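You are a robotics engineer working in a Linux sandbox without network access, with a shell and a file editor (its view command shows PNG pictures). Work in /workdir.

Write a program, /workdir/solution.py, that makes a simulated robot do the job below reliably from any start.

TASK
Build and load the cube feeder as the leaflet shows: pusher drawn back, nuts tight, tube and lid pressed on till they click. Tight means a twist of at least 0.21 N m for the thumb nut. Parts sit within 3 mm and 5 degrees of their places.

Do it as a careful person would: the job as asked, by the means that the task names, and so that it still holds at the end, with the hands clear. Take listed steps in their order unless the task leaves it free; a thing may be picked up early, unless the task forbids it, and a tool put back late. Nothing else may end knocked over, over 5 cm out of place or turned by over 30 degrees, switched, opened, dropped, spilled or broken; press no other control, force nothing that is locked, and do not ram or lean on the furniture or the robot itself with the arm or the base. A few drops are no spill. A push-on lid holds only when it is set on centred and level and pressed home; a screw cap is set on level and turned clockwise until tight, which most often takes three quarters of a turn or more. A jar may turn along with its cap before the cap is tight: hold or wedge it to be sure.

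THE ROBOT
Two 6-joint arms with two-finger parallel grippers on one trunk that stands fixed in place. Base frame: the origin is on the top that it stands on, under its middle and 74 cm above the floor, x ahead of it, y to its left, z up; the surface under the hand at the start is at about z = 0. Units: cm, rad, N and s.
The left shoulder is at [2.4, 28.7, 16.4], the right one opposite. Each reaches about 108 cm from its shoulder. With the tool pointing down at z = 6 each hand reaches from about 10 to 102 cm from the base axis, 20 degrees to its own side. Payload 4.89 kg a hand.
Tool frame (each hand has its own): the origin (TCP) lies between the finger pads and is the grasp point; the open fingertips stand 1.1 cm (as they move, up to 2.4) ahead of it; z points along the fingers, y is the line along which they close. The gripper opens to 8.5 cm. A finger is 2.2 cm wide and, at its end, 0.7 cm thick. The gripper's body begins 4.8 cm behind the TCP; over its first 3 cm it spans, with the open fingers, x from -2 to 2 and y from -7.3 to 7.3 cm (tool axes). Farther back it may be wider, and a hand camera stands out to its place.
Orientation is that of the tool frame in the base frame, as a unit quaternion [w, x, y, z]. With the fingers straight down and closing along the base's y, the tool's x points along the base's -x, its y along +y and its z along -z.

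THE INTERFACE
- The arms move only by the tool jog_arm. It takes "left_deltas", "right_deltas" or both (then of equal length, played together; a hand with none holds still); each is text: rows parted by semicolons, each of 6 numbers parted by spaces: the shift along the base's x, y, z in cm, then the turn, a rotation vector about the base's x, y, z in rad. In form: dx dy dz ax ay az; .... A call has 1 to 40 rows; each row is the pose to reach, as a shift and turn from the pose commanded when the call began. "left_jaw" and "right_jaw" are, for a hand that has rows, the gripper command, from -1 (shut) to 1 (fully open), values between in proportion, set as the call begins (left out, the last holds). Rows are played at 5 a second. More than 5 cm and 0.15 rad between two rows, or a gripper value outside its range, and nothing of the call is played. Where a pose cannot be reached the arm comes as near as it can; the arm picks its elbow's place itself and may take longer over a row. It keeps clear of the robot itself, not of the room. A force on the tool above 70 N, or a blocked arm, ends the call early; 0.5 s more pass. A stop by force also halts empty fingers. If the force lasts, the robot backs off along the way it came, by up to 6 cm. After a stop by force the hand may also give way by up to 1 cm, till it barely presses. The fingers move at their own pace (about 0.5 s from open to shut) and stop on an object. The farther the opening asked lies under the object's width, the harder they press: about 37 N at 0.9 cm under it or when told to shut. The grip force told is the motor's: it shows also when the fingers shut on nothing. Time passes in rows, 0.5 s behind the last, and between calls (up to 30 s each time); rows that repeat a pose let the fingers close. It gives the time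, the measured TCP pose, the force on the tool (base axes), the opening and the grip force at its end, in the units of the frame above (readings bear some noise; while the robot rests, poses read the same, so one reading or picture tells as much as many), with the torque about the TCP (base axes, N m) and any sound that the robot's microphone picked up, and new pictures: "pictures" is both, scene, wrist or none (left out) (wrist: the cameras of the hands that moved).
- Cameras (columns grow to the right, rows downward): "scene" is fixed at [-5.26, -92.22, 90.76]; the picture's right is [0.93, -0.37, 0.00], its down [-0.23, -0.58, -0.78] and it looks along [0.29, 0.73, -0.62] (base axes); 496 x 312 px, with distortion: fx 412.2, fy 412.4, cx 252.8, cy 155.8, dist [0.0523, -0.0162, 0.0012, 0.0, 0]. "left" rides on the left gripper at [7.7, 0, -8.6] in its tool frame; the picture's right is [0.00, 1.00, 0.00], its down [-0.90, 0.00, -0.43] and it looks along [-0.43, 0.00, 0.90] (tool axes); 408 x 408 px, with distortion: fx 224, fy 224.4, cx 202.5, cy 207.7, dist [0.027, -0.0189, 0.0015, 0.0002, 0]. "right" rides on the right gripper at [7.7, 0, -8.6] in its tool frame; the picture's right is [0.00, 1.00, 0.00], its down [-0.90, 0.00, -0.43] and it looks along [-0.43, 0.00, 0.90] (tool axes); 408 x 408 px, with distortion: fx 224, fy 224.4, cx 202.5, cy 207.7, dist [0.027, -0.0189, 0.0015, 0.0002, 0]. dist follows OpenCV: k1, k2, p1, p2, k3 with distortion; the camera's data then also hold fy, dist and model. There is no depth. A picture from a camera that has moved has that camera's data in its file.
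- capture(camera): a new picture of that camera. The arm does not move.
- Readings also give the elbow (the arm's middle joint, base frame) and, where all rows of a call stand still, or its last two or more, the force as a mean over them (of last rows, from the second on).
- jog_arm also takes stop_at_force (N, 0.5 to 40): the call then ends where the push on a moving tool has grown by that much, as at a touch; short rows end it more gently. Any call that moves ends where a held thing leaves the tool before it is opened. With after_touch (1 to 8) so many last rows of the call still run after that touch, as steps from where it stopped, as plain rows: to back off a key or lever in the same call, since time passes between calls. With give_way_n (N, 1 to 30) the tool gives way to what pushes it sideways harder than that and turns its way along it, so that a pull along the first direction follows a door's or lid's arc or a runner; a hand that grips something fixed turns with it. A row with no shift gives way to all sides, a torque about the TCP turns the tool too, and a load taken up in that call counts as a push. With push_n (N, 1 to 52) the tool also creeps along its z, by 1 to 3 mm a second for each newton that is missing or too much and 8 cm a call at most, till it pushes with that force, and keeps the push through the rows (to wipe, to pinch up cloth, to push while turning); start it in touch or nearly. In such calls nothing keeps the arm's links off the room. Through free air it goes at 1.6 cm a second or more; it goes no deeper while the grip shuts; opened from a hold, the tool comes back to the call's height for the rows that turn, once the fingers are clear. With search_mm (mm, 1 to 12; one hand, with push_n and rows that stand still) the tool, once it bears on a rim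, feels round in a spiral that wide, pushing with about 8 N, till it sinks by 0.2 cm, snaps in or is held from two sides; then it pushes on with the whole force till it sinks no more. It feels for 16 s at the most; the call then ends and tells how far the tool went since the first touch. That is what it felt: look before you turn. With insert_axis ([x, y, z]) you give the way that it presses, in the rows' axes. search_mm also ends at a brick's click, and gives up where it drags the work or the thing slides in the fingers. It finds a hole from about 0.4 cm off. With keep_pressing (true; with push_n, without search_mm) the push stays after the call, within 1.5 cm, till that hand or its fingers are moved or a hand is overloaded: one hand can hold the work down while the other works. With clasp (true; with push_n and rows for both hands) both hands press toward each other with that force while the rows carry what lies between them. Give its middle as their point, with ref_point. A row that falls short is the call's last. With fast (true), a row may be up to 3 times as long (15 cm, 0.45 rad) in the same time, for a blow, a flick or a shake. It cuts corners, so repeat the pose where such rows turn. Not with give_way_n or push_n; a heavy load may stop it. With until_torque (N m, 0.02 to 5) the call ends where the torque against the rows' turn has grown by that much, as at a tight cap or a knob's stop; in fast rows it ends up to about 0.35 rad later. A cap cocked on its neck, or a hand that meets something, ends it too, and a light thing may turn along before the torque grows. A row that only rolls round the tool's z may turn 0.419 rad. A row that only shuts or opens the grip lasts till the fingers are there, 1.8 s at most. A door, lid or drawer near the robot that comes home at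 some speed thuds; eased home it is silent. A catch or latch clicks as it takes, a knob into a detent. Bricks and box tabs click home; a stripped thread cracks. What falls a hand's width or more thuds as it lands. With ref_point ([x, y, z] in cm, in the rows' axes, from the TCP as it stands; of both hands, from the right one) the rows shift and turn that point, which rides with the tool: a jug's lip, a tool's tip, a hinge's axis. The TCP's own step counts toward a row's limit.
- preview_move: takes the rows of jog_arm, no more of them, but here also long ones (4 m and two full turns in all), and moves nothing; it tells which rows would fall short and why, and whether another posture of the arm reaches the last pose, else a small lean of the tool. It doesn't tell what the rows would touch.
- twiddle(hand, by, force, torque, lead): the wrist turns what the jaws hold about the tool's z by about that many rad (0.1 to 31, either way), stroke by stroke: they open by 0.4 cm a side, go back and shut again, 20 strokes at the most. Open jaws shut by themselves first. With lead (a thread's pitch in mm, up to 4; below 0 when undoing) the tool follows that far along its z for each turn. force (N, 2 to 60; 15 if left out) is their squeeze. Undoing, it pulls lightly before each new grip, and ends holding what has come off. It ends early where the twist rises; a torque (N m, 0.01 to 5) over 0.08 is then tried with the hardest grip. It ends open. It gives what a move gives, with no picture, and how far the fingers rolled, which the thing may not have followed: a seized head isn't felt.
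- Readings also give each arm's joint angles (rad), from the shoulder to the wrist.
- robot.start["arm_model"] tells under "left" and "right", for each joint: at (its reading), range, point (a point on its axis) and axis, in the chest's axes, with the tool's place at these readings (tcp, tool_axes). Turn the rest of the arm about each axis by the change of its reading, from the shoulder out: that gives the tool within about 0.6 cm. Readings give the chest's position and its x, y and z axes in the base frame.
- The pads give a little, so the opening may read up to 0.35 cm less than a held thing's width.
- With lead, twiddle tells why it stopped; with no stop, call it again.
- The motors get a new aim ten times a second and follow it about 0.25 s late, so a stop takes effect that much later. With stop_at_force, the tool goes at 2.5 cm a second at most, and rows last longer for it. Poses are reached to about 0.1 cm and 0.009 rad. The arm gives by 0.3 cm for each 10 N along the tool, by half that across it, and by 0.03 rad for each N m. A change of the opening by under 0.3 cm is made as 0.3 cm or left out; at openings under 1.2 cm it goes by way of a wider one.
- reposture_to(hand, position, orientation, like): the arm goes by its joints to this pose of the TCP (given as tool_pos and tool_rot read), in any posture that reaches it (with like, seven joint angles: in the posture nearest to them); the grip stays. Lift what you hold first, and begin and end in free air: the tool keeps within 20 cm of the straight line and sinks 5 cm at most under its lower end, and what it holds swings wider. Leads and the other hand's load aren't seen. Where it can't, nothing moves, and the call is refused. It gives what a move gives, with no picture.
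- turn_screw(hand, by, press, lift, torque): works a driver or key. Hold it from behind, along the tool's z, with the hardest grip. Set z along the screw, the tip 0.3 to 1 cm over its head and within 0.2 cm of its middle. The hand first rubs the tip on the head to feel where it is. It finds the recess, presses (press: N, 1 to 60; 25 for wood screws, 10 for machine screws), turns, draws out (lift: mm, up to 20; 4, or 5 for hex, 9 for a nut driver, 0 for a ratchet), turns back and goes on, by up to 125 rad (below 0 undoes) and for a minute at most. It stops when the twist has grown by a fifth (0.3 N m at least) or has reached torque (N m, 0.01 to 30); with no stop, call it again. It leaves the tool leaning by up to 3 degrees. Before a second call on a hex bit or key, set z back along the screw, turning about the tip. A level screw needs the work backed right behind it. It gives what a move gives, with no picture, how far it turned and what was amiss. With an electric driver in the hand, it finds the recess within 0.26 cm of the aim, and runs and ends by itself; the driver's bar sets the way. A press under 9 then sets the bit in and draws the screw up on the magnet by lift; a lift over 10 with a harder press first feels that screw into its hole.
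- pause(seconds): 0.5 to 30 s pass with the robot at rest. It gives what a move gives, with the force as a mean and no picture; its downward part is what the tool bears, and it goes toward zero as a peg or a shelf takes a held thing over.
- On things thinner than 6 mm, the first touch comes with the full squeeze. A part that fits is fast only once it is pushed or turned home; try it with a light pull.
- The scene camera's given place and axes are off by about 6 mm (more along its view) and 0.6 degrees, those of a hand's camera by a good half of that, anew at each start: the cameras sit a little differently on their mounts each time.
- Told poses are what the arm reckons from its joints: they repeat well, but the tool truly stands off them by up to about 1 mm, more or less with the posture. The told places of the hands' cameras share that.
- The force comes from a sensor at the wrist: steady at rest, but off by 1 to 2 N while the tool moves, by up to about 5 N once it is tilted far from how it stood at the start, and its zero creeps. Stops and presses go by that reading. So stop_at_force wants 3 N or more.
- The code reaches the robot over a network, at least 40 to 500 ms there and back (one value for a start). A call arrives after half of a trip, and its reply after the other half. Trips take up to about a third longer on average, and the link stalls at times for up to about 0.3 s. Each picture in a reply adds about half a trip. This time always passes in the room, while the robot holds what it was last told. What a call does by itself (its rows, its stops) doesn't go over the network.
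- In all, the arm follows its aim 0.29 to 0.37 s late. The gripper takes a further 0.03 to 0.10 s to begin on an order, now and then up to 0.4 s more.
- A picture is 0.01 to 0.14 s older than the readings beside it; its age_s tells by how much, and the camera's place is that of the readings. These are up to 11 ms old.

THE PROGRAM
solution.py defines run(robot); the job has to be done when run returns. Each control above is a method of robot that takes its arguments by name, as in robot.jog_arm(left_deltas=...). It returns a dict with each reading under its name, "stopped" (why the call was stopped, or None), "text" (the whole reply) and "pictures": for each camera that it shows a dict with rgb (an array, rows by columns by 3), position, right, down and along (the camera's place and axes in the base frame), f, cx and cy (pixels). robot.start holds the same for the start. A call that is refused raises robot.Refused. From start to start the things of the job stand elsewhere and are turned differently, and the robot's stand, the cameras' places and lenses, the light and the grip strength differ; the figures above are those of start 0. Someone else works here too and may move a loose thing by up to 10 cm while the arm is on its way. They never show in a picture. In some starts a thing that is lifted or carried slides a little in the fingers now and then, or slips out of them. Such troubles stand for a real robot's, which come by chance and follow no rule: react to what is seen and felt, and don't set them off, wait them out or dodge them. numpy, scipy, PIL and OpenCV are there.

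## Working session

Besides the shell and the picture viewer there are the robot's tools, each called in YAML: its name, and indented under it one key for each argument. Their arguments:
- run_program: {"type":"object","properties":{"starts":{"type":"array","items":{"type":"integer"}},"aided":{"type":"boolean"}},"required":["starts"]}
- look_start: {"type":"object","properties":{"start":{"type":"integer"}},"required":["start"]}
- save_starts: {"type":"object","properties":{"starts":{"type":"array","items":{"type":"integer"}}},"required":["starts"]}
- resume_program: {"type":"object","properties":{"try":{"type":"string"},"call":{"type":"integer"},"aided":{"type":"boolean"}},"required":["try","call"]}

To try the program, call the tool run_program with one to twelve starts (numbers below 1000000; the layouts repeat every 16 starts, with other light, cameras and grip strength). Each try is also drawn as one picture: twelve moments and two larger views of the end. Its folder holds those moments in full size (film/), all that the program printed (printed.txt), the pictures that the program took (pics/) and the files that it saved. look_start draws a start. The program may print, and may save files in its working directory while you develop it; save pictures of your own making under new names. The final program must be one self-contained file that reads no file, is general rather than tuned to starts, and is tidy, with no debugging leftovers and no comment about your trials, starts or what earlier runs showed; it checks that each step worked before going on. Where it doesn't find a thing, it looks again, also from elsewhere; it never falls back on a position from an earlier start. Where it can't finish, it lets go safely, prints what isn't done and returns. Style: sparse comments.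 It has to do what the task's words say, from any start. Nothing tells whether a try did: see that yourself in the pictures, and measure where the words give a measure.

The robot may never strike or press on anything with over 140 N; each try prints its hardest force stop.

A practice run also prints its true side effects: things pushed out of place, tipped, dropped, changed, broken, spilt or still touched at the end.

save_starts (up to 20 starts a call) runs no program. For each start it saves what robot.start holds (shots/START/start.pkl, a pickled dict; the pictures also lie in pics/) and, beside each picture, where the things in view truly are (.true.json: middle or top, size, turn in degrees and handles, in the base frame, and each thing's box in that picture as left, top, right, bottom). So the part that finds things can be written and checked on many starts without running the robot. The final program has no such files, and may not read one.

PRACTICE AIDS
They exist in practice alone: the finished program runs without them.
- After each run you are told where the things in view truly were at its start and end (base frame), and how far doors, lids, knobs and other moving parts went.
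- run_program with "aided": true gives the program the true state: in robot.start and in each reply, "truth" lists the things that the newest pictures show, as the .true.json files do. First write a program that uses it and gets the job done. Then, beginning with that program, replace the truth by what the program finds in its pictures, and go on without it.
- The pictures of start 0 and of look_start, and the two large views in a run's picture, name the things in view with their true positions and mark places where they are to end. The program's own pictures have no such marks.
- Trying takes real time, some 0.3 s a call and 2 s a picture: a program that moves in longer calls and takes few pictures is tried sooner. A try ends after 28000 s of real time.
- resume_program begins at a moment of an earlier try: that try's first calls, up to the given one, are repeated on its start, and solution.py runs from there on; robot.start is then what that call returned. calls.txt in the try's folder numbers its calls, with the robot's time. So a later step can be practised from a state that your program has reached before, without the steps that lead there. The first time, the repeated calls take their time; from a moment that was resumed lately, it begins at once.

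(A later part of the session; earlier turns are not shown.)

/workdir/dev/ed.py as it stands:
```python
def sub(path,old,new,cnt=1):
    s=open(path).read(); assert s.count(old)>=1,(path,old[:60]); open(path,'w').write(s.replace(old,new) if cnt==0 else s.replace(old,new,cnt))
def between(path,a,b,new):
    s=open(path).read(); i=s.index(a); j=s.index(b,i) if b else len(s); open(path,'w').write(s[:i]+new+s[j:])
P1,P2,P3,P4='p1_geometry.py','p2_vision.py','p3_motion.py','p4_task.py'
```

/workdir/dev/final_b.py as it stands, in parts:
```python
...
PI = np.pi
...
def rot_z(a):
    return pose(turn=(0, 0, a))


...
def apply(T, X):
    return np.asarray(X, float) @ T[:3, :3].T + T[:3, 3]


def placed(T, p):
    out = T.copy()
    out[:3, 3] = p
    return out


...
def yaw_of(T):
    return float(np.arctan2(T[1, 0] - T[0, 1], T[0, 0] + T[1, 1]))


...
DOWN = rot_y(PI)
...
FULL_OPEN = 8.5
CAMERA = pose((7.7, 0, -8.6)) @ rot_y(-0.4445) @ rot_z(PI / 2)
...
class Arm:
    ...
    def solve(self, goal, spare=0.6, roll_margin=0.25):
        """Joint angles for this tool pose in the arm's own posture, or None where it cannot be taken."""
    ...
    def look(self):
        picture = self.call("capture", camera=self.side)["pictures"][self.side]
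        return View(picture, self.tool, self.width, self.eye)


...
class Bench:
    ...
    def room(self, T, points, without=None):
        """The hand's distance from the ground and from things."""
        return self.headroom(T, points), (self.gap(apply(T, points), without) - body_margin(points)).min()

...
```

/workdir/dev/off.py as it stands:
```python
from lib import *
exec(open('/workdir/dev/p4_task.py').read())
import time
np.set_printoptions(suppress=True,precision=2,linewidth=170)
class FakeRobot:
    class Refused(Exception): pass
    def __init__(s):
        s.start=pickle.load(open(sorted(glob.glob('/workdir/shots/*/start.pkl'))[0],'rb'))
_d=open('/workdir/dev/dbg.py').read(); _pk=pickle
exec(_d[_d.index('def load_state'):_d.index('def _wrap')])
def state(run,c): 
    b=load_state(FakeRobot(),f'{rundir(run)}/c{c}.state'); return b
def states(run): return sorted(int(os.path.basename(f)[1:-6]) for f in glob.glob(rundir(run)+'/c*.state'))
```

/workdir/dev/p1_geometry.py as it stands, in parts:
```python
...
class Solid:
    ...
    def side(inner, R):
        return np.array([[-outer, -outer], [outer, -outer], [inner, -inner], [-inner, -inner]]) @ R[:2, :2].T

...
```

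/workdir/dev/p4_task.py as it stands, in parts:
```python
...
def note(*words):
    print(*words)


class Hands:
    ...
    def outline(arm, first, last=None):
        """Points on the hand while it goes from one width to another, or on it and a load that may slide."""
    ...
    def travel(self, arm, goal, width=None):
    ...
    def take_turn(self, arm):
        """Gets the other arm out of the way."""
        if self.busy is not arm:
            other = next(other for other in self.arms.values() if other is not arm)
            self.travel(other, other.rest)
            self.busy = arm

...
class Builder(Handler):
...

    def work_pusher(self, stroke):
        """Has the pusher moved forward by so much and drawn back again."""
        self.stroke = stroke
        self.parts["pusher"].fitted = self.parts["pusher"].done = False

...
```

View /workdir/m.png

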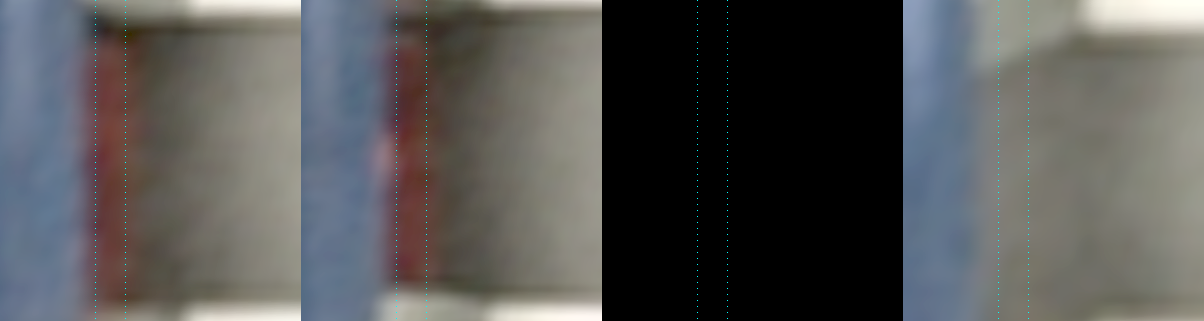

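```bash
cd /workdir/dev; sed -n 21,139p p4_task.py; sed -n '/^def visible_edges/,/^def calibrate/p' p2_vision.py
```

```text
class Hands:
    """Moves the arms about without touching anything."""

    def __init__(self, robot):
        readings = dict(robot.start)
        self.arms = {side: Arm(robot, side, readings) for side in ("left", "right")}
        self.bench = Bench()
        self.parts = self.bench.parts
        self.busy = self.upset = None

    @staticmethod
    def outline(arm, first, last=None):
        """Points on the hand while it goes from one width to another, or on it and a load that may slide."""
        if arm.part is not None:
            load = apply(arm.grip, arm.part.shape.hull)
            return np.vstack([hand_points(round(arm.width, 1)), load, load + arm.overlap * UP])
        last = first if last is None else last
        widths = np.linspace(first, last, 1 + int(np.ceil(abs(last - first) / 2.9 - 0.1)))
        return np.unique(np.vstack([hand_points(round(width, 1)) for width in widths]), axis=0)

    def route(self, arm, start, goal, roll, width):
        """Poses from start to goal that climb over whatever lies between. A load is carried low."""
        points = self.outline(arm, arm.width, width)
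        far = norm(goal[:2, 3] - start[:2, 3]) > 4 or norm(turn_between(start, goal)) > 0.3
        floor = 0 if not far else 2.0 if arm.part else 7.5
        level = placed(goal, (*goal[:2, 3], start[2, 3]))
        poses = [start] + arm.line(start, level, roll, 3.0)
        ends = np.array([start[2, 3], goal[2, 3]])
        lows = np.full(len(poses), ends.min()) if arm.part else np.linspace(*ends, len(poses))
        heights = []
        for T, z in zip(poses, lows):
            z = max(z, floor - (points @ T[2, :3]).min())
            while z < 40 and self.bench.room(placed(T, (*T[:2, 3], z)), points, arm.part)[1] < 0.5 + 0.7 * far:
                z += 0.7
            heights.append(z)
        heights[0], heights[-1] = max(heights[0], ends[0]), max(heights[-1], ends[1])
        apart = np.abs(np.subtract.outer(range(len(poses)), range(len(poses))))
        heights = (np.array(heights) - 3.0 * np.maximum(apart - 1, 0)).max(1)
        poses = [placed(T, (*T[:2, 3], z)) for T, z in zip(poses, heights)]
        up = arm.line(start, poses[0]) if heights[0] > ends[0] + 0.1 else []
        down = poses[-1:] + arm.line(poses[-1], goal, stride=2.5) if heights[-1] > ends[1] + 0.1 else []
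        return up + poses[0 if up else 1:] + down

    def travel(self, arm, goal, width=None):
        q = arm.solve(goal, 0, 0.05)
        if q is None:
            raise Trouble(f"the {arm.side} arm cannot reach {goal[:3, 3].round(1)}")
        start, roll = arm.tool, arm.roll_sign * (q[-1] - arm.joints[-1])
        path = self.route(arm, start, goal, roll, width)
        if any(arm.solve(T, -0.5, 0.03) is None for T in path[1:-1:2]):
            path = self.detour(arm, goal, width) or path
        sweep = self.outline(arm, arm.width, width)
        while width is not None and len(path) > 1 and self.bench.room(arm.tool, sweep)[1] < 0.1:
            arm.follow([path.pop(0)])  # the fingers keep still till they have room
        arm.follow(path + [goal], width)
        if norm(arm.tool[:3, 3] - goal[:3, 3]) > 0.3 or norm(turn_between(arm.tool, goal)) > 0.02:
            arm.move(goal)
        if norm(arm.tool[:3, 3] - goal[:3, 3]) > 0.5 or norm(turn_between(arm.tool, goal)) > 0.04:
            arm.missed.append(goal)
            raise Trouble(f"the {arm.side} arm fell short of {goal[:3, 3].round(1)}")

    def detour(self, arm, goal, width):
        """A way round, farther out from the arm's foot, with the turning done out there."""
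        points = self.outline(arm, arm.width, width)
        for distance in (8, 15):
            stops = [arm.tool, arm.tool, goal, goal]
            for k in (1, 2):
                out = stops[k][:2, 3] - arm.points[0][:2]
                push = np.clip(25 + distance - norm(out), 0, distance)
                stops[k] = shifted(stops[k], (*(out / norm(out) * push), 2))
                while stops[k][2, 3] < 40 and min(self.bench.room(stops[k], points, arm.part)) < 1.5:
                    stops[k] = shifted(stops[k], UP)
            angles = [arm.joints] + [arm.solve(T, 0, 0.05) for T in stops[1:]]
            if all(q is not None for q in angles):
                path = sum((self.route(arm, A, B, arm.roll_sign * (b[-1] - a[-1]), width)
                            for A, B, a, b in zip(stops, stops[1:], angles, angles[1:])), [])
                if all(arm.solve(T, -0.5, 0.03) is not None for T in path[1:-1:2]):
                    note("detour", distance)
                    return path
        note("no detour")
        return None

    def take_turn(self, arm):
        """Gets the other arm out of the way."""
        if self.busy is not arm:
            other = next(other for other in self.arms.values() if other is not arm)
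            self.travel(other, other.rest)
            self.busy = arm

    def leaning(self, arm, point, lean):
        """A turn that leans the hand's top away from the arm's foot."""
        out = np.r_[point[:2] - arm.points[0][:2], 0]
        return pose(turn=lean * np.cross(UP, out / norm(out)))

    def view_poses(self, arm, point, offsets, yaw):
        """Tool poses that put the camera at these offsets from a point, turned as near to yaw as can be reached."""
        points = self.outline(arm, 0, FULL_OPEN)
        for rise, lean, turn in itertools.product((0, 4, 9), (0, 0.3, 0.55), (0, 0.6, -0.6, 1.3, -1.3, 2.1, -2.1, PI)):
            R = self.leaning(arm, point, lean) @ rot_z(yaw + turn)
            poses = [placed(R @ DOWN, point + apply(R, offset + rise * UP) - apply(R @ DOWN, CAMERA[:3, 3]))
                     for offset in offsets]
            if all(min(self.bench.room(T, points, arm.part)) > 1.0 and arm.solve(T) is not None for T in poses):
                return poses
        raise Trouble(f"the {arm.side} camera cannot get a view of {point.round(1)}")

    def look_at(self, arm, point, offsets, yaw=0.0):
        self.take_turn(arm)
        views = []
        for T in self.view_poses(arm, np.asarray(point, float), np.array(offsets, float), yaw):
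            self.travel(arm, T, None if arm.part else FULL_OPEN)
            views.append(arm.look())
            views[-1].mark_plate(self.bench.assembly())
        return views

    def arms_near(self, point, bias=0.0):
        sides = ("left", "right") if point[1] > self.bench.base[1, 3] / 2 + bias else ("right", "left")
        return [self.arms[side] for side in sides]


def visible_edges(view, shape, T, blockers, held):
    """The model's edge points that show in this view, with their pixels and their normals there."""
    X, eye = apply(T, shape.points), view.camera[:3, 3]
    uv = view.project(X)
    keep = np.flatnonzero(view.lookup(np.ones_like(view.free) if held else view.free, uv))
    own_eye = apply(inv(T), eye)
    P = shape.points[keep]
    ray = (P - own_eye) / np.linalg.norm(P - own_eye, axis=1)[:, None]
    hidden = shape.blocks(P, own_eye) | (shape.smooth[keep] & (shape.distance(P + 0.03 * ray, True) < 0))
    keep = keep[~hidden]
    for other, place in blockers:
        back = inv(place)
        keep = keep[~other.blocks(apply(back, X[keep]), apply(back, eye), 0.1)]
    if held:
        back = inv(view.tool)
        for finger in view.fingers:
            keep = keep[~finger.blocks(apply(back, X[keep]), apply(back, eye), 0.1)]
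    along = view.project(X[keep] + 0.02 * shape.tangents[keep] @ T[:3, :3].T) - uv[keep]
    length = np.linalg.norm(along, axis=1)
    long = length > 0.006 * view.scale_at(T[:3, 3])
    normals = np.c_[-along[long, 1], along[long, 0]] / length[long, None]
    return X[keep[long]], uv[keep[long]], normals


def nearest_edges(image, uv, normals, reach, falling):
    """Offset and strength of the best step in the image along each normal."""
    s = np.arange(-reach - 1, reach + 1.01, 0.25)
    tangents = normals[:, ::-1] * (-1, 1)
    line = uv[:, None] + s[None, :, None] * normals[:, None]
    profile = sum(cv2.remap(image, (line + k * tangents[:, None]).astype(np.float32), None, cv2.INTER_CUBIC,
                            borderMode=cv2.BORDER_REPLICATE) for k in (-1, 0, 1)) / 3
    change = profile[:, :-4] - profile[:, 4:]
    g = 60 * change if falling else np.linalg.norm(change, axis=2)
    s = s[2:-2]
    peak = (g[:, 1:-1] >= g[:, :-2]) & (g[:, 1:-1] > g[:, 2:])
    merit = np.where(peak, np.sqrt(np.maximum(g[:, 1:-1], 0)) * np.exp(-(s[1:-1] / reach) ** 2), 0)
    i, j = np.arange(len(uv)), merit.argmax(1) + 1
    a, b, c = g[i, j - 1], g[i, j], g[i, j + 1]
    offset = s[j] + 0.125 * np.clip((a - c) / np.minimum(a - 2 * b + c, -1e-6), -1, 1)
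    return offset, np.where(merit.max(1) > 0, b, 0)


def measure(view, shape, T, reach, colour=None, blockers=(), held=False):
    """Edge offsets in pixels, their weights, and how they change with the point's place.

    With a colour, only the outline is matched, to that colour's mask."""
    X, uv, normals = visible_edges(view, shape, T, blockers, held)
    if colour and len(X):
        mask = view.draw(shape.solids, T)
        side = view.lookup(mask, uv - 1.5 * normals).astype(int) - view.lookup(mask, uv + 1.5 * normals)
        keep = (side != 0) & (view.lookup(view.alike(colour), uv) == 0)
        X, uv, normals = X[keep], uv[keep], (normals * side[:, None])[keep]
    if not len(X):
        return X, np.zeros(0), np.zeros(0), np.zeros((0, 3)), np.zeros(0)
    offset, strength = nearest_edges(view.masks[colour] if colour else view.image, uv, normals, reach, bool(colour))
    Y = apply(inv(view.camera), X)
    radial = (normals * Y[:, :2]).sum(1) / Y[:, 2]
    slope = (np.c_[normals, -radial] * (view.lens[0] / Y[:, 2:])) @ view.camera[:3, :3].T
    return X, offset, np.clip((strength - 3) / 10, 0, 1), slope, radial * view.lens[0]


def robust_step(J, offset, weight, reach, prior, pull):
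    """Least squares that discounts stray edges. The prior is a weight matrix that draws the step to pull."""
    step = np.zeros(J.shape[1])
    for scale in (reach, 0.5 * reach, 0.3 * reach, 0.3 * reach):
        w = weight / (1 + ((offset - J @ step) / scale) ** 2)
        step = np.linalg.solve(J.T @ (J * w[:, None]) + prior, J.T @ (w * offset) + prior @ pull)
    return step


def nudged(T, pivot, step):
    return pose(pivot + step[:3], step[3:6]) @ pose(-pivot) @ T


LOOSE = (3, 3, 1, 0.4, 0.4, 1)
FLAT = (3, 3, 0.004, 0.0003, 0.0003, 1)


def align(shape, T, views, reaches, spread=LOOSE, anchor=None, axes=np.eye(3), **options):
    """Moves the model onto the pictures' edges, held near anchor by spread (shifts, turns) along axes."""
    anchor = T if anchor is None else anchor
    A = np.kron(np.eye(2), axes)
    prior = A @ np.diag(1 / np.square(spread)) @ A.T
    for reach in reaches:
        pivot = apply(T, shape.middle)
        X, offset, weight, slope, _ = map(np.concatenate, zip(*[measure(v, shape, T, reach, **options) for v in views]))
        J = np.c_[slope, np.cross(X - pivot, slope)]
        pull = np.r_[apply(anchor, shape.middle) - pivot, turn_between(T, anchor)]
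        T = nudged(T, pivot, robust_step(J, offset, weight, reach, prior, pull))
    return T


def support(shape, T, views, **options):
    """The share of the model's visible edges that the pictures bear out."""
    _, offset, weight, _, _ = map(np.concatenate, zip(*[measure(v, shape, T, 1.5, **options) for v in views]))
    return float((np.minimum(2 * weight, 1) * np.exp(-(offset / 0.9) ** 2)).sum() / max(len(offset), 25))


def stencil(view, shape, T):
    """The model's silhouette and a band around it, less what its own clear walls veil."""
    inside = view.draw(shape.solids, T)
    size = 2 * int(np.clip(0.35 * view.scale_at(T[:3, 3]), 2, 6)) + 1
    band = cv2.dilate(inside, np.ones((size, size), np.uint8)) - inside
    if shape.clear and apply(inv(T), view.camera[:3, 3])[2] < shape.clear[0].z1:
        plain = 1 - view.draw(shape.clear, T)
        return inside & plain, band & plain
    return inside, band


def open_pixels(view, blockers):
    free = view.free
    for other, place in blockers:
        free = free & (1 - view.draw(other.solids, place))
    return free


def coverage(part, T, views, blockers=(), unseen=0.0, trust=1.0):
    """How well the silhouette is filled with the part's colour, less what spills over: 1 at best.

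    A background of the same colour is forgiven as far as the pose is trusted."""
    scores = []
    for view in views:
        free, mask = open_pixels(view, blockers) > 0, view.masks[part.colour]
        inside, band = (m > 0 for m in stencil(view, part.shape, T))
        if (inside & free).sum() > max(20, 0.4 * inside.sum()) and (band & free).any():
            spill = mask[band & free] * (1 - trust * view.alike(part.colour)[band & free])
            scores.append(mask[inside & free].mean() - spill.mean())
    return float(np.mean(scores)) if scores else unseen


def rest_at(shape, R, xy, floor):
    middle = apply(R, shape.middle)
    return shifted(R, (xy[0] - middle[0], xy[1] - middle[1], floor - apply(R, shape.corners)[:, 2].min()))


def slid_by(view, shape, T, pixels):
    centre = apply(T, shape.centre)
    return shifted(T, view.point_at(view.project(centre)[0] + pixels, centre[2]) - centre)


def by_colour(part, poses, views, blockers):
    """The poses, each slid to where its silhouette best matches the part's colour, best first."""
    view, found = views[0], []
    known = open_pixels(view, blockers) > view.alike(part.colour)
    mask = np.pad(np.where(known, view.masks[part.colour], np.float32(0.3)), 60, constant_values=0.3)
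    for T in poses:
        inside, band = stencil(view, part.shape, T)
        if inside.sum() < 10:
            continue
        x, y, w, h = cv2.boundingRect(inside + band)
        kernel = (inside / inside.sum() - band / max(band.sum(), 1))[y:y + h, x:x + w].astype(np.float32)
        r = int(min(2 * view.scale_at(T[:3, 3]), 60))
        match = cv2.matchTemplate(mask[y + 60 - r:y + 60 + h + r, x + 60 - r:x + 60 + w + r], kernel, cv2.TM_CCORR)
        _, score, _, best = cv2.minMaxLoc(match)
        found.append((score, slid_by(view, part.shape, T, np.subtract(best, r))))
    found = sorted(found, key=lambda f: -f[0])[:40]
    return [T for _, T in sorted(found, key=lambda f: -f[0] - 2 * coverage(part, f[1], views[1:], blockers))]


def by_edges(part, poses, views, blockers):
    """The poses, each slid to where most of its edges lie on edges of the pictures, best first."""
    steps = np.array(list(itertools.product(*[np.arange(-2, 2.01, 0.125)] * 2, [0])))
    found = []
    for T in poses:
        score = np.zeros(len(steps))
        for view in views:
            X, uv, normals = visible_edges(view, part.shape, T, blockers, False)
            if len(X) > 25:
                moves = view.project(X.mean(0) + steps) - view.project(X.mean(0))
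                score += np.minimum(edge_strength(view, uv[None, ::3] + moves[:, None], normals[::3]), 2.2).mean(1)
        found.append((score.max(), shifted(T, steps[score.argmax()])))
    return [T for _, T in sorted(found, key=lambda f: -f[0])]


def recognise(part, views, uv, floor, bed_gap, blockers, finalists, seed=None):
    """The best pose of the part near pixel uv of the first view, and its score."""
    shape, poses, results = part.shape, [], []

    def rated(T, reaches, spread=LOOSE):
        T = part.most_upright(align(shape, T, views, reaches, spread, blockers=blockers))
        gap, edges = bed_gap(apply(T, shape.hull)), support(shape, T, views, blockers=blockers)
        play = 0.1 + 1.5 / views[0].scale_at(T[:3, 3])
        afloat = max(0, 0.15 * (gap - play - 0.15), -0.6 * (gap + play))
        return (coverage(part, T, views, blockers, trust=edges) + edges) / 2 - afloat - 0.02 * tilt_of(T), T

    for R in part.rests:
        T = rest_at(shape, R, (0, 0), floor)
        centre = apply(T, shape.centre)
        poses.append(shifted(T, views[0].point_at(uv, centre[2]) - centre))
    unknown = views[0].alike(part.colour) & open_pixels(views[0], blockers)
    camouflaged = (views[0].draw(shape.solids, poses[0]) & unknown).sum() > 10
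    px = np.clip(0.6 * views[0].scale_at(poses[0][:3, 3]), 4, 10)
    for method in (by_colour, by_edges) if camouflaged else (by_colour,):
        starts = [] if seed is None else [seed]
        for T in method(part, poses, views, blockers):
            if len(starts) < finalists and all(turn_apart(part, T, S) > 0.3 for S in starts):
                starts.append(T)
        for T in starts:
            if method is by_edges or finalists > 3:
                results.append(rated(T, (4, 3, 2.5, 2, 1.5, 1.2)))
            if method is by_colour:
                T = align(shape, T, views, (px, px, 0.7 * px, 0.5 * px, 2.5), colour=part.colour, blockers=blockers)
                results.append(rated(T, (2.5, 2, 1.5, 1.2)))
    best = max(results, key=lambda r: r[0], default=(0.0, poses[0]))
    if 0.05 < np.sin(tilt_of(best[1])) < 0.3:
        T = best[1]
        axis = np.cross(T[:3, 2], np.sign(T[2, 2]) * UP)
        T = nudged(T, apply(T, shape.middle), np.r_[0, 0, 0, axis])
        for start in (T, shifted(T, -bed_gap(apply(T, shape.hull)) * UP)):
            best = max(best, rated(start, (5, 4, 3, 2, 1.5, 1.2), (3, 3, 0.3, 0.002, 0.002, 1)), key=lambda r: r[0])
    return best


def turn_apart(part, A, B):
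    traces = [np.sum((A @ S)[:3, :3] * B[:3, :3]) for S in part.symmetries]
    return float(np.arccos(np.clip((max(traces) - 1) / 2, -1, 1)))


def blobs(view, part, blockers=()):
    """Pixels at the middles of patches of the part's colour that are about its size."""
    mask = ((view.masks[part.colour] > 0.5) & (open_pixels(view, blockers) > view.alike(part.colour))).astype(np.uint8)
    mask = cv2.morphologyEx(mask, cv2.MORPH_OPEN, np.ones((2, 2), np.uint8))
    count, labels, stats, middles = cv2.connectedComponentsWithStats(mask)
    full = PI * part.shape.radius ** 2 * (0.4 if part.shape.clear else 1)
    found = []
    for k in range(1, count):
        scale = view.scale_at(view.point_at(middles[k], 2.0))
        area = stats[k, cv2.CC_STAT_AREA] / scale ** 2
        if 0.06 * full < area < 6 * full:
            found.append(middles[k])
        if 0.9 * full < area < 6 * full:
            pixels = np.argwhere(labels == k)[:, ::-1]
            axis = np.linalg.svd(pixels - middles[k], full_matrices=False)[2][0]
            side = (pixels - middles[k]) @ axis > 0
            found += [pixels[side].mean(0), pixels[~side].mean(0)]
    return found


def edge_strength(view, uv, normals):
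    """How strong the picture's edges are along these normals; uv holds one row of pixels for each try."""
    across = sum(cv2.remap(g, uv.astype(np.float32), None, cv2.INTER_LINEAR) * normals[:, k, None]
                 for k, g in enumerate(view.gradients))
    return np.sqrt(np.minimum(np.linalg.norm(across, axis=2), 25))


def best_shift(view, shape, T, reach):
    """The shift in pixels that lays most of the model's edges on edges of the picture."""
    _, uv, normals = visible_edges(view, shape, T, (), False)
    if len(uv) < 25:
        return np.zeros(2)
    shifts = np.array(list(itertools.product(np.arange(-reach, reach + 0.1, 1.0), repeat=2)))
    return shifts[edge_strength(view, uv[None, ::2] + shifts[:, None], normals[::2]).sum(1).argmax()]


def overlap(shape, grip, width):
    """How far a held part can slide down before it leaves the pads."""
    X = apply(grip, shape.hull)
    touching = (np.abs(X[:, 0]) < 1.2) & (np.abs(X[:, 1]) > width / 2 - 0.4)
    return float(np.clip(reach_of(width) - X[touching, 2].min(initial=9), 0, 3.75))


def slid_poses(view, shape, grip):
    """Where a held part may be if it has slid or swung between the pads: the best match for each swing."""
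    depth = overlap(shape, grip, view.width)
    pivot = np.array([0, 0, reach_of(view.width) - min(depth / 2, 1.5)])
    shifts = np.array(list(itertools.product(np.arange(-1, 1.1, 0.125), [0], np.arange(-0.25, depth + 0.1, 0.125))))
    shifts, found = shifts @ view.tool[:3, :3].T, []
    for swing in np.radians(np.arange(-42, 43, 6)):
        T = view.tool @ pose(pivot, (0, swing, 0)) @ pose(-pivot) @ grip
        X, _, normals = visible_edges(view, shape, T, (), True)
        uv = view.project((X[None, ::2] + shifts[:, None]).reshape(-1, 3))
        seen = view.lookup(view.free, uv).reshape(len(shifts), -1)
        strength = (seen * edge_strength(view, uv.reshape(len(shifts), -1, 2), normals[::2])).sum(1) / (seen.sum(1) + 8)
        found.append((strength.max(), shifted(T, shifts[strength.argmax()])))
    return [T for _, T in sorted(found, key=lambda f: -f[0])[:8]]


def measure_grip(view, part, grip):
    """The held part's pose in the tool, and its score. The grip as taken is kept unless another is clearly better."""
    shape, axes = part.shape, view.tool[:3, :3]

    def fit(T, reaches, spread):
        T = align(shape, T, [view], reaches, spread, axes=axes, held=True)
        return (support(shape, T, [view], held=True) + coverage(part, T, [view], unseen=0.5)) / 2, inv(view.tool) @ T

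    kept = fit(view.tool @ grip, (3, 2.5, 2, 1.5, 1.2), (0.004, 0.05, 0.5, 1e-4, 1e-4, 1e-3))
    slid = max((fit(T, (2, 1.5, 1.2), (0.1, 0.03, 0.1, 1e-4, 0.04, 1e-3)) for T in slid_poses(view, shape, grip)),
               key=lambda f: f[0])
    note("in hand", part.name, *[(round(s, 2), (apply(G, shape.middle) - apply(grip, shape.middle)).round(2).tolist(), round(np.degrees(turn_between(grip, G)[1]))) for s, G in (kept, slid)])
    apart = norm(apply(slid[1], shape.middle) - apply(kept[1], shape.middle))
    differs = apart > 0.25 or norm(turn_between(slid[1], kept[1])) > 0.06
    return slid if slid[0] > kept[0] + (0.07 if differs else 0.2) else kept


def face_height(views, T, colour, heights):
    """How far above T two views agree best on a small level patch of this colour, and how well."""
    patch = np.array(list(itertools.product(*[np.arange(-0.7, 0.71, 0.07)] * 2, [0])))
    matches = []
    for z in heights:
        uvs = [view.project(apply(T, patch + z * UP))[None].astype(np.float32) for view in views]
        a, b = (cv2.remap(view.image, uv, None, cv2.INTER_LINEAR)[0].mean(1) for view, uv in zip(views, uvs))
        share = min(view.lookup(view.masks[colour], uv[0]).mean() for view, uv in zip(views, uvs))
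        matches.append((np.corrcoef(a, b)[0, 1] * min(share / 0.12, 1), z))
    return max(matches)


def cube_misfit(views, T, blockers):
    """How far ahead of T, aside and turned a cube lies, by its upper face; far ahead if its dimple is hidden."""
    spots = np.array(list(itertools.product(np.arange(-0.4, 1.1, 0.02), np.arange(-0.3, 0.31, 0.02), [0])))
    found = []
    for view in views:
        circles = [apply(T, spots[:, None] + circle(0, 0, r, CUBE_SIZE)) for r in (0.46, 0.27)]
        uvs = [view.project(X.reshape(-1, 3)).reshape(len(spots), -1, 2).astype(np.float32) for X in circles]
        ring, core = (cv2.remap(view.image.mean(2), uv, None, cv2.INTER_LINEAR) for uv in uvs)
        contrast = np.sort(ring)[:, :4].mean(1) / core.mean(1)
        found.append((contrast.max(), spots[contrast.argmax()]))
    best = max(contrast for contrast, _ in found)
    if best < 1.3:
        return 1.7, 0.0, 0.0
    dimple = np.mean([spot for contrast, spot in found if contrast > 0.8 * best], 0)
    spread = (0.02, 0.02, 0.02, 1e-3, 1e-3, 0.2)
    fit = align(CUBE, T @ pose(dimple), views, (2.5, 2, 1.5, 1.2, 1.2), spread, blockers=blockers)
    note("misfit", round(best, 2), dimple[:2].round(2), round(np.degrees(yaw_of(inv(T) @ fit)), 1))
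    return dimple[0], dimple[1], yaw_of(inv(T) @ fit)


def calibrate(eye, shape, T, views, height_spread):
```

```bash
cd /workdir/dev; cat mk.sh dbg.py x1.py x3.py x4.py; ls; for r in /workdir/runs/*; do c=$(ls $r/c*.state 2>/dev/null | wc -l); [ $c -ge 9 ] && echo -n "$(basename $r):$c "; done
```

```text
#!/bin/bash
# mk.sh [extra files]: build a dev solution
cd /workdir/dev; cat p1_geometry.py p2_vision.py p3_motion.py p4_task.py "$@" > ../solution.py; python3 -m py_compile ../solution.py


# ==== dev hooks
import pickle as _pk, time as _time
_LOG=[]; _SEEN=[]
_old_look=Arm.look
def _look(self):
    v=_old_look(self); _LOG.append(0); v.n=len(_LOG)-1
    _pk.dump((self.side,self.readings['pictures'][self.side],v.tool,v.width,self.eye.mount,self.eye.zoom,self.eye.tint),open('v%03d.pkl'%v.n,'wb'))
    return v
Arm.look=_look
_NC=[0]; _T=[0]
_old_call=Arm.call
def _call(self,control,**a):
    r=_old_call(self,control,**a); _NC[0]+=1; _T[0]=r.get('time',_T[0])
    extra={k:v for k,v in r.items() if not k.startswith(('left_','right_','chest','left ','right ','stopped')) and k not in('text','pictures','truth','time','taken','stops so far')}
    st=r.get('stopped') or ''
    if 'changed by as much as was asked' in st: st=''
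    if st or extra: note('   >',control,st[:160],extra or '',self.tool[:3,3].round(2),self.force)
    return r
Arm.call=_call
np.set_printoptions(suppress=True)
def note(*w):
    with open('log.txt','a') as f: print('[c%d v%d %ds]'%(_NC[0],len(_LOG)-1,_T[0]),*w,file=f)
_old_support=support
def support(shape,T,views,**o):
    s=_old_support(shape,T,views,**o)
    if len(views)<=2 and views[0].camera[2,3]<38 and shape in _SH:
        with open('fits.pkl','ab') as f: _pk.dump((_SH[shape],T,[v.n for v in views],s),f)
    return s
_SH={BASE:'BASE',CUBE:'CUBE',PUSHER:'PUSHER',BRIDGE:'BRIDGE',NUT:'NUT',TUBE:'TUBE',LID:'LID'}
def _enc(k,v): return v.name if isinstance(v,Part) else v.__dict__ if k in('eye','grasp') and v is not None else v
def save_state(b,name,extra=None):
    st=dict(bench={k:getattr(b.bench,k) for k in('board','leaflet','base','clutter','bad_spots')},parts={n:{k:v for k,v in p.__dict__.items() if k not in('shape','rests','symmetries')} for n,p in b.parts.items()},
      arms={s:{k:_enc(k,v) for k,v in a.__dict__.items() if k not in('robot','readings')} for s,a in b.arms.items()},busy=b.busy.side,extra=extra)
    _pk.dump(st,open('c%d.state'%_NC[0],'wb'))
def load_state(robot,path):
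    st=_pk.load(open(path,'rb')); b=Builder.__new__(Builder); b.bench=Bench(); b.parts=b.bench.parts; b.bench.__dict__.update(st['bench']); b.arms={}; rd=dict(robot.start)
    for n,d in st['parts'].items(): b.parts[n].__dict__.update(d)
    for s,d in st['arms'].items():
        a=Arm.__new__(Arm); a.__dict__.update(d); a.robot,a.readings=robot,rd; a.eye=Eye(); a.eye.__dict__.update(d['eye']); a.part=b.parts.get(d['part']); b.arms[s]=a
        if d['grasp']: a.grasp=Grasp.__new__(Grasp); a.grasp.__dict__.update(d['grasp'])
    b.busy=b.arms[st['busy']]; b.upset=None; b.extra=st['extra']; return b
def _wrap(cls,name):
    old=getattr(cls,name)
    def f(self,*a,**k):
        if self.busy is not None and self.bench.base is not None: save_state(self,name,[x for x in a if isinstance(x,np.ndarray)])
        return old(self,*a,**k)
    setattr(cls,name,f)
for _n in('fit','seat_nut','snap_in','seat_cube','seat_bridge','seat_pusher','recover','line_up','wrench','confirm','confirm_cube','set_down'): _wrap(Builder,_n)

MOST_FAILURES=6
def run(robot):
    import glob
    t=robot.start['time']
    path=min(CANDS,key=lambda c:abs(c[0]-t))[1]
    b=load_state(robot,'/workdir/runs/'+path); b.take_stock=lambda:None
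    for p in b.parts.values(): p.failures=0
    b.build(); print([n for n in ORDER if not b.parts[n].done], b.upset); b.withdraw()
CANDS=[(719,'030_start7/c365.state'),(550,'037_start203/c271.state')]; STROKES=[1.3,0.8]
D.pkl
base.py
bench_dark.py
colstat.py
cubes.pkl
dbg.py
dims.py
e.py
e1.py
e2.py
e3.py
e4.py
e5.py
ed.py
final.py
final_a.py
final_b.py
fit_base.py
fit_fing.py
fit_parts.py
geo.py
hands.py
lib.py
mc.py
mk.sh
mont.py
new.txt
nodbg.py
off.py
old.txt
p1_geometry.py
p2_old.txt
p2_vision.py
p3_bak.py
p3_motion.py
p4_bak.py
p4_task.py
show.py
sv.py
t1.py
t10.py
t11.py
t12.py
t13.py
t14.py
t15.py
t16.py
t2.py
t3.py
t4.py
t5.py
t6.py
t7.py
t8.py
t9.py
tb.py
tblack.py
tc.py
tcal.py
tcube.py
tcv.py
tfun.py
th.py
thand.py
tl.py
tlid.py
tred.py
truth.py
tsurvey.py
tt.py
v1.py
x1.py
x2.py
x3.py
x4.py
x5.py
x6.py
x7.py
x8.py
015_start0:27 015_start10:27 016_start0:9 018_start1:50 018_start4:46 018_start7:43 019_start11:58 019_start3:12 019_start4:38 019_start8:20 021_start12:44 021_start13:109 021_start14:58 021_start2:32 021_start6:43 021_start9:47 022_start12:48 022_start14:54 022_start6:53 022_start9:64 024_start15:43 024_start18:41 024_start19:54 024_start24:44 024_start29:50 024_start37:33 025_start32:42 025_start35:47 025_start36:36 025_start37:44 025_start38:43 025_start45:42 027_start0:39 027_start12:46 027_start14:76 027_start2:45 028_start12:16 029_start2:21 030_start0:61 030_start1:75 030_start3:46 030_start7:58 030_start9:78 032_start32:14 033_start3:29 036_start32:49 037_start200:52 037_start201:49 037_start202:100 037_start203:47 037_start204:45 037_start205:42 037_start206:63 037_start207:41 038_start202:29 039_start202:37 040_start202:11 041_start203:10 042_start203:52 043_start203:16 044_start7:16 
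```

```bash
cd /workdir/dev; python3 - <<'E'
from off import *
seen={}
for r in sorted(glob.glob('/workdir/runs/0[23]*')):
    s=int(r.split('start')[1]); cs=states(r)
    if len(cs)<30: continue
    try: b=state(r,cs[-1])
    except Exception as e: print(r,e); continue
    seen[s%16]=(os.path.basename(r),b.bench.base[:2,3].round(1),round(np.degrees(yaw_of(b.bench.base))),b.bench.leaflet[:2,3].round(0),round(np.degrees(yaw_of(b.bench.leaflet))))
for k in sorted(seen): print(k,seen[k])
E
cd /workdir; python3 - <<'E'
import glob,cv2,numpy as np
fs=sorted(glob.glob('runs/045_start108/pics/*.png'))[-16:]
ims=[]
for f in fs:
    im=cv2.resize(cv2.imread(f),(260,260),interpolation=cv2.INTER_AREA); cv2.putText(im,f.split('/')[-1][:-4],(3,14),0,0.5,(0,0,255),1); ims.append(im)
cv2.imwrite('m.png',np.vstack([np.hstack(ims[i:i+4]) for i in range(0,16,4)]))
E
```

```text
0 ('036_start32', array([37.7, -0.6]), -94, array([53.,  3.]), -1)
1 ('030_start1', array([36.9, -9.9]), -90, array([ 54., -10.]), 0)
2 ('027_start2', array([28.8, -5.7]), 27, array([53., -5.]), 0)
3 ('030_start3', array([42. ,  2.5]), 178, array([53., -5.]), 1)
4 ('025_start36', array([37. , -4.9]), -90, array([54., -6.]), 0)
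5 ('025_start37', array([ 37. , -14.9]), -90, array([ 53., -13.]), -1)
6 ('025_start38', array([32.9,  1.1]), 5, array([48.,  0.]), 0)
7 ('030_start7', array([42.4, -5.3]), -5, array([53., -6.]), 0)
8 ('037_start200', array([33.5,  0.3]), -19, array([54.,  1.]), 0)
9 ('037_start201', array([37. , -4.9]), -90, array([53., -5.]), -1)
10 ('039_start202', array([37. , -4.9]), -90, array([53., -5.]), 0)
11 ('037_start203', array([24.2, -2. ]), -170, array([49., -5.]), 1)
12 ('037_start204', array([40.1, -1.8]), 146, array([53., -0.]), 2)
13 ('037_start205', array([ 35.9, -15.9]), -90, array([ 53., -13.]), 0)
14 ('037_start206', array([38.2, -0.7]), 141, array([51., -6.]), 4)
15 ('037_start207', array([36.9, -4.2]), -90, array([53., -9.]), -1)
```

View /workdir/m.png

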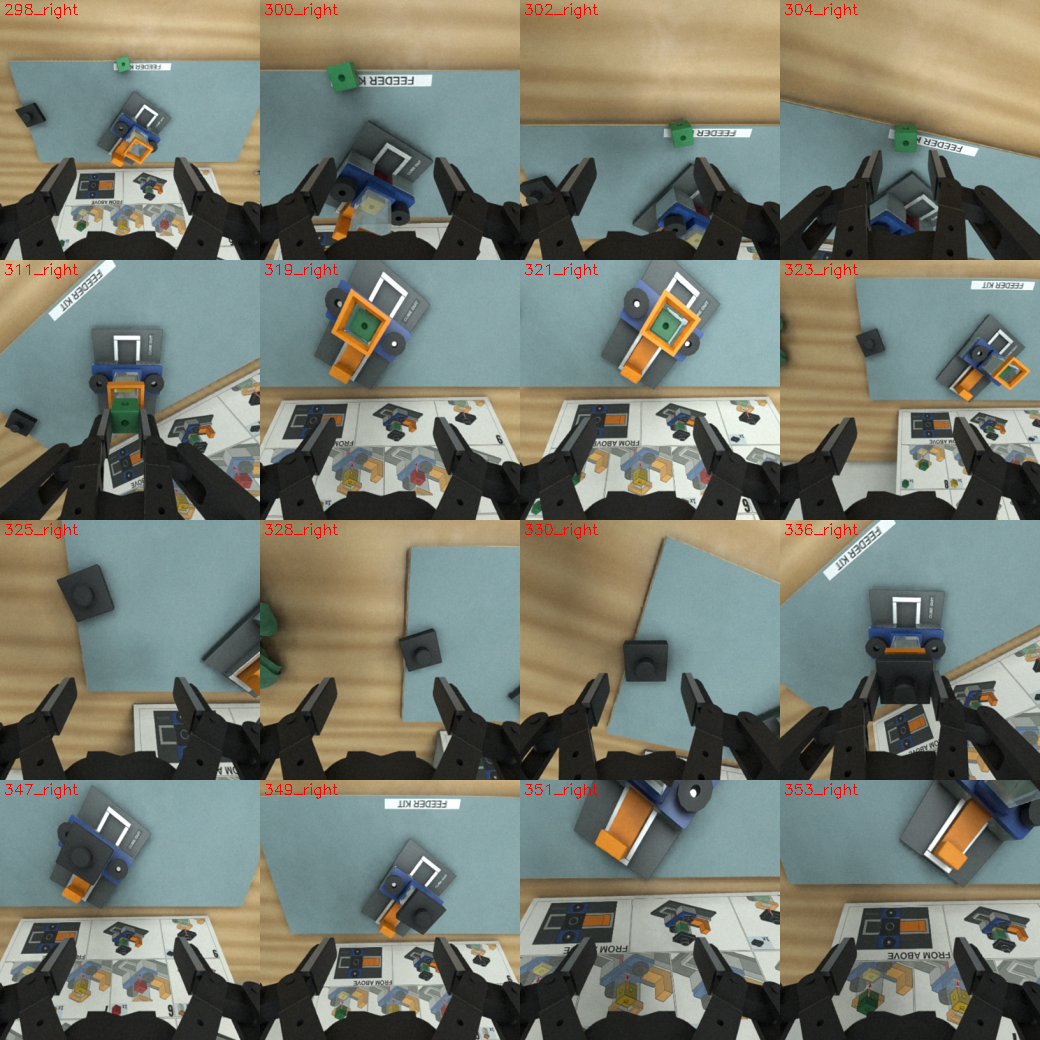

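```bash
cd /workdir/dev; cp p4_task.py p4_b.py; cp p2_vision.py p2_b.py; python3 - <<'E'
from ed import *
sub(P4,'''    def work_pusher(self, stroke):''','''    def look_in_outlet(self):
        """A view in under the bridge, along the channel; None if no camera can get there."""
        base = self.bench.base
        arms = sorted(self.arms.values(), key=lambda arm: arm is not self.busy)
        for (ahead, height), arm, turn in itertools.product(((15, 16), (13.5, 17), (16, 22)), arms, (0, 1.05, -1.05)):
            R = placed(base, 0) @ rot_z(PI + turn) @ DOWN
            T = placed(R, apply(base, (ahead, 0, height)) - apply(R, CAMERA[:3, 3]))
            if min(self.bench.room(T, self.outline(arm, 0, FULL_OPEN))) > 1.0 and arm.solve(T) is not None:
                note("outlet view", arm.side, ahead, height, turn)
                self.take_turn(arm)
                self.travel(arm, T, FULL_OPEN)
                return arm.look()
        return None

    def work_pusher(self, stroke):''')
E
cat > t17.py <<'E'
from off import *
seen={}
for r in sorted(glob.glob('/workdir/runs/0[23]*')):
    s=int(r.split('start')[1]); cs=states(r)
    if len(cs)<30: continue
    for c in cs[::-1]:
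        b=state(r,c)
        if b.parts['yellow cube'].fitted and not b.parts['green cube'].fitted and b.busy.part is None: seen[s%16]=(r,c); break
for k in sorted(seen):
    b=state(*seen[k]); b.take_turn=lambda a:None; b.travel=lambda *a:None
    for a in b.arms.values(): a.look=lambda:1
    print(k,os.path.basename(seen[k][0]),seen[k][1],round(np.degrees(yaw_of(b.bench.base))),end=' '); 
    if b.look_in_outlet() is None: print('NONE')
E
python3 t17.py
```

```text
0 030_start0 457 -93 outlet view right 16 22 0
1 030_start1 520 -90 outlet view right 16 22 0
2 024_start18 261 27 outlet view right 16 22 1.05
3 025_start35 296 178 outlet view right 16 22 0
5 025_start37 297 -90 outlet view right 16 22 0
6 025_start38 318 5 outlet view right 16 22 0
7 030_start7 434 -5 outlet view right 16 22 0
8 037_start200 354 -19 outlet view right 16 22 0
9 037_start201 321 -90 outlet view right 16 22 0
11 037_start203 296 -170 NONE
12 037_start204 277 146 outlet view right 16 22 0
13 037_start205 281 -90 outlet view right 16 22 0
14 037_start206 367 141 outlet view right 16 22 0
15 037_start207 256 -91 outlet view right 16 22 0
```

```bash
cd /workdir/dev; sed -n '/^def finger_solids/,/^class Grasp/p' p1_geometry.py p3_motion.py | head -70; sed -n '/    def room/,/^class\|^def/p' p3_motion.py | head -30;  cat > t17.py <<'E'
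from off import *
seen={}
for r in sorted(glob.glob('/workdir/runs/0[23]*')):
    s=int(r.split('start')[1]); cs=states(r)
    if len(cs)<30: continue
    for c in cs[::-1]:
        b=state(r,c)
        if b.parts['green cube'].fitted and not b.parts['lid'].fitted and b.busy.part is None: seen[s%16]=(r,c); break
pickle.dump(seen,open('seen.pkl','wb'))
for k in sorted(seen):
    b=state(*seen[k]); base=b.bench.base
    print(k,os.path.basename(seen[k][0]),seen[k][1],round(np.degrees(yaw_of(base))))
    for (ahead,height) in ((15,16),(16,18),(17,19),(18,21)):
        row=[]
        for turn in (0,1.05,-1.05):
            R = placed(base, 0) @ rot_z(PI + turn) @ DOWN
            T = placed(R, apply(base, (ahead, 0, height)) - apply(R, CAMERA[:3, 3]))
            row.append('%s %s'%(np.round(b.bench.room(T,b.outline(b.busy,0,FULL_OPEN)),1),''.join(a.side[0] if a.solve(T) is not None else '-' for a in b.arms.values())))
        print('    ',ahead,height,' | '.join(row))
E
python3 t17.py
```

```text
def finger_solids(width):
    y, tip = width / 2, reach_of(width)
    out = []
    for s in (1, -1):
        out += [box(-1.1, 1.1, s * y, s * (y + 0.75), tip - 3.75, tip),
                box(-0.75, 0.75, s * (y + 0.7), s * (y + 1.45), tip - 4.5, tip - 1.2),
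                box(-1.9, 1.9, s * y, s * (y + 2.0), tip - 6.5, tip - 3.9),
                box(-1.4, 1.4, s * (y + 1.5), s * (y + 3.2), tip - 7.0, tip - 4.9)]
    return out


def skin(solid, step):
    low, high = solid.corners.min(0), solid.corners.max(0)
    axes = [np.linspace(a, b, int(np.ceil((b - a) / step)) + 1) for a, b in zip(low, high)]
    X = np.array(list(itertools.product(*axes)))
    return X[np.abs(solid.distance(X)) < 1e-6]


def ring_points(r, heights):
    return np.vstack([np.c_[polygon(0, 0, r, 12), np.full(12, z)] for z in heights])


HAND_BODY = np.vstack([skin(box(-2, 2, -7.3, 7.3, -9, -4.8), 2.0), skin(box(2, 10.5, -3, 3, -13, -7.2), 2.0),
                       ring_points(4.3, (-8, -11, -14, -17)), ring_points(6.0, (-20, -24, -28))])


@functools.lru_cache(64)
def hand_points(width):
    steps = (0.55, 1.1, 1.5, 2.0) * 2
    return np.vstack([skin(s, step) for s, step in zip(finger_solids(width), steps)] + [HAND_BODY])


# ---------------------------------------------------------------- arms

class Trouble(Exception):
    """A step did not go as planned and may be tried again."""


def screw(point, axis, angle):
    T = np.eye(4)
    T[:3, :3] = cv2.Rodrigues(axis * angle)[0]
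    T[:3, 3] = point - T[:3, :3] @ point
    return T


def least_distance(A, B):
    return np.linalg.norm(A[:, None] - B[None], axis=2).min()


def rods(*points):
    return np.vstack([np.linspace(a, b, 12) for a, b in zip(points, points[1:])])


def upper_links(joints):
    return rods(joints[0] * (1, 1, 0), joints[0], joints[1], joints[2] + joints[1] - joints[0])


MAST = rods(np.zeros(3), 30 * UP, 60 * UP)
HAND_TIPS = [(8, 0, -10), (0, 6, -5), (0, -6, -5), (0, 4, 0), (0, -4, 0), (0, 0, -14)]


class Arm:
    def __init__(self, robot, side, readings):
        self.robot, self.side, self.readings, self.eye = robot, side, readings, Eye()
        self.sign = 1 if side == "left" else -1
        self.part = self.grasp = self.grip = None
        self.calibrated = False
        self.missed, self.clicks = [], 0
        model = robot.start["arm_model"][side]
        chest = pose(robot.start["chest position"])
    def room(self, T, points, without=None):
        """The hand's distance from the ground and from things."""
        return self.headroom(T, points), (self.gap(apply(T, points), without) - body_margin(points)).min()

    def off_board(self, point):
        return (np.abs(apply(inv(self.board), (*point[:2], 0))[:2]) - np.array(BOARD_SIZE) / 2).max()

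    def on_feeder(self, point):
        x, y, _ = apply(inv(self.base), point)
        return abs(x) < 9 and abs(y) < 6.2

    def level_at(self, point):
        return BOARD_TOP if self.off_board(point) < 0 else 0.0

    def in_work_area(self, point):
        if self.off_board(point) > 16:
            return False
        x, y, _ = apply(inv(self.leaflet), point)
        return abs(y) > 21 or x < 0.5 * point[2] - 0.5

    def note_clutter(self, views):
        """Takes whatever is neither table, board nor part of the kit as standing in the way."""
        ground, seen = ground_map(views, ["wood", "board"], 0.6)
        cells = np.argwhere(seen & (ground < 0.3))
        X = np.c_[cell_point(*cells.T).T, np.zeros(len(cells))]
        known = BOARD.distance(apply(inv(self.board), X + 0.6 * UP)) < 1
        for view in views:
            drawn = sum(view.draw(shape.all_solids, T) for shape, T in self.things())
            known |= view.lookup(cv2.dilate(drawn, np.ones((7, 7), np.uint8)), view.project(X + 0.6 * UP)) > 0
        mask = np.zeros(ground.shape, np.uint8)
0 030_start0 492 -93
     15 16 [5.1 0.2] lr | [5.1 0.3] lr | [5.1 0.3] lr
     16 18 [7.1 1.2] lr | [7.1 1.8] lr | [7.1 2.2] lr
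     17 19 [8.1 2.2] lr | [8.1 2.2] lr | [8.1 2.2] lr
     18 21 [10.1  2.2] lr | [10.1  2.2] lr | [10.1  2.2] lr
1 030_start1 609 -90
     15 16 [5.1 0.3] lr | [5.  0.3] lr | [5.1 0.3] lr
     16 18 [7.1 1.3] lr | [7.  2.2] lr | [7.1 2.2] lr
     17 19 [8.1 2.2] lr | [8.  2.2] lr | [8.1 2.2] lr
     18 21 [10.1  2.2] lr | [10.   2.2] lr | [10.1  2.2] lr
2 024_start18 286 27
     15 16 [5.1 0.2] l- | [5.  0.3] lr | [5.1 0.3] -r
     16 18 [7.1 1.3] l- | [7.  2.2] lr | [7.1 1.9] -r
     17 19 [8.1 2.2] l- | [8.  2.2] lr | [8.1 2.2] -r
     18 21 [10.1  2.2] l- | [10.   2.2] lr | [10.1  2.2] -r
3 025_start35 330 178
     15 16 [5.1 0.2] lr | [5.1 0.3] lr | [5.1 0.4] lr
     16 18 [7.1 1.3] lr | [7.1 2.2] lr | [7.1 2.2] lr
     17 19 [8.1 2.2] lr | [8.1 2.2] lr | [8.1 2.2] lr
     18 21 [10.1  2.2] lr | [10.1  2.2] lr | [10.1  2.2] lr
5 025_start37 320 -90
     15 16 [5.  0.2] lr | [5.  0.3] lr | [5.1 0.3] lr
     16 18 [7.  1.2] lr | [7.  2.2] lr | [7.1 2.2] lr
     17 19 [8.  2.2] lr | [8.  2.2] lr | [8.  2.2] lr
     18 21 [10.   2.2] lr | [10.   2.2] lr | [10.   2.2] lr
6 025_start38 342 5
     15 16 [5.1 0.2] lr | [5.1 0.3] lr | [5.  0.3] lr
     16 18 [7.1 1.3] lr | [7.1 1.1] lr | [7.  1.8] lr
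     17 19 [8.1 2.2] lr | [8.1 0.6] lr | [8.  1.9] lr
     18 21 [10.1  2.2] lr | [10.1  0.6] lr | [10.   1.9] lr
7 030_start7 476 -5
     15 16 [ 5.1 -0.7] lr | [ 5.1 -1.6] lr | [ 5.1 -2.9] lr
     16 18 [ 7.1 -0.7] lr | [ 7.1 -1.6] lr | [ 7.1 -2.9] lr
     17 19 [ 8.1 -1.1] lr | [ 8.1 -2.1] lr | [ 8.1 -3.3] lr
     18 21 [10.1 -1.1] lr | [10.1 -2.1] lr | [10.1 -3.3] lr
8 037_start200 380 -19
     15 16 [5.1 0.2] -r | [5.1 0.3] l- | [5.1 0.3] lr
     16 18 [7.1 1.2] -r | [7.1 1.8] l- | [7.1 2.2] lr
     17 19 [8.1 2.2] -r | [8.1 2.2] l- | [8.1 2.2] lr
     18 21 [10.1  2.2] -r | [10.1  2.2] l- | [10.1  2.2] lr
9 037_start201 350 -90
     15 16 [5.1 0.2] lr | [5.1 0.3] lr | [5.  0.4] lr
     16 18 [7.1 1.3] lr | [7.1 2.2] lr | [7.  2.2] lr
     17 19 [8.1 2.2] lr | [8.  2.2] lr | [8.  2.2] lr
     18 21 [10.   2.2] lr | [10.   2.2] lr | [10.   2.2] lr
11 037_start203 335 -170
     15 16 [4.9 0.2] lr | [4.9 0.3] -- | [4.9 0.3] -r
     16 18 [6.9 1.3] -- | [6.9 1.8] -- | [6.8 2.2] --
     17 19 [7.9 2.2] -- | [7.9 2.2] -- | [7.8 2.2] --
     18 21 [9.9 2.2] -- | [9.8 2.2] -- | [9.8 2.2] --
12 037_start204 301 146
     15 16 [5.1 0.2] lr | [5.1 0.3] lr | [5.1 0.4] lr
     16 18 [7.1 1.2] lr | [7.1 1.8] lr | [7.1 1.9] lr
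     17 19 [8.1 2.2] lr | [8.1 2.2] lr | [8.1 2.2] lr
     18 21 [10.1  2.2] lr | [10.1  2.2] lr | [10.1  2.2] lr
13 037_start205 324 -90
     15 16 [5.1 0.2] lr | [5.1 0.3] -r | [5.1 0.4] lr
     16 18 [7.1 1.3] lr | [7.1 2.2] lr | [7.1 2.2] lr
     17 19 [8.1 2.2] lr | [8.1 2.2] lr | [8.1 2.2] lr
     18 21 [10.1  2.2] lr | [10.1  2.2] lr | [10.1  2.2] lr
14 037_start206 406 141
     15 16 [5.1 0.2] lr | [5.1 0.3] lr | [5.1 0.4] lr
     16 18 [7.1 1.3] lr | [7.1 1.7] lr | [7.1 2.2] lr
     17 19 [8.1 2.2] lr | [8.1 2.2] lr | [8.1 2.2] lr
     18 21 [10.1  2.2] lr | [10.1  2.2] lr | [10.1  2.2] lr
15 037_start207 281 -91
     15 16 [5.  0.2] lr | [5.  0.3] lr | [5.1 0.4] lr
     16 18 [7.  1.3] lr | [7.  2.2] lr | [7.  2.2] lr
     17 19 [8.  2.2] lr | [8.  2.2] lr | [8.  2.2] lr
     18 21 [10.   2.2] lr | [10.   2.2] lr | [10.   2.2] lr
```

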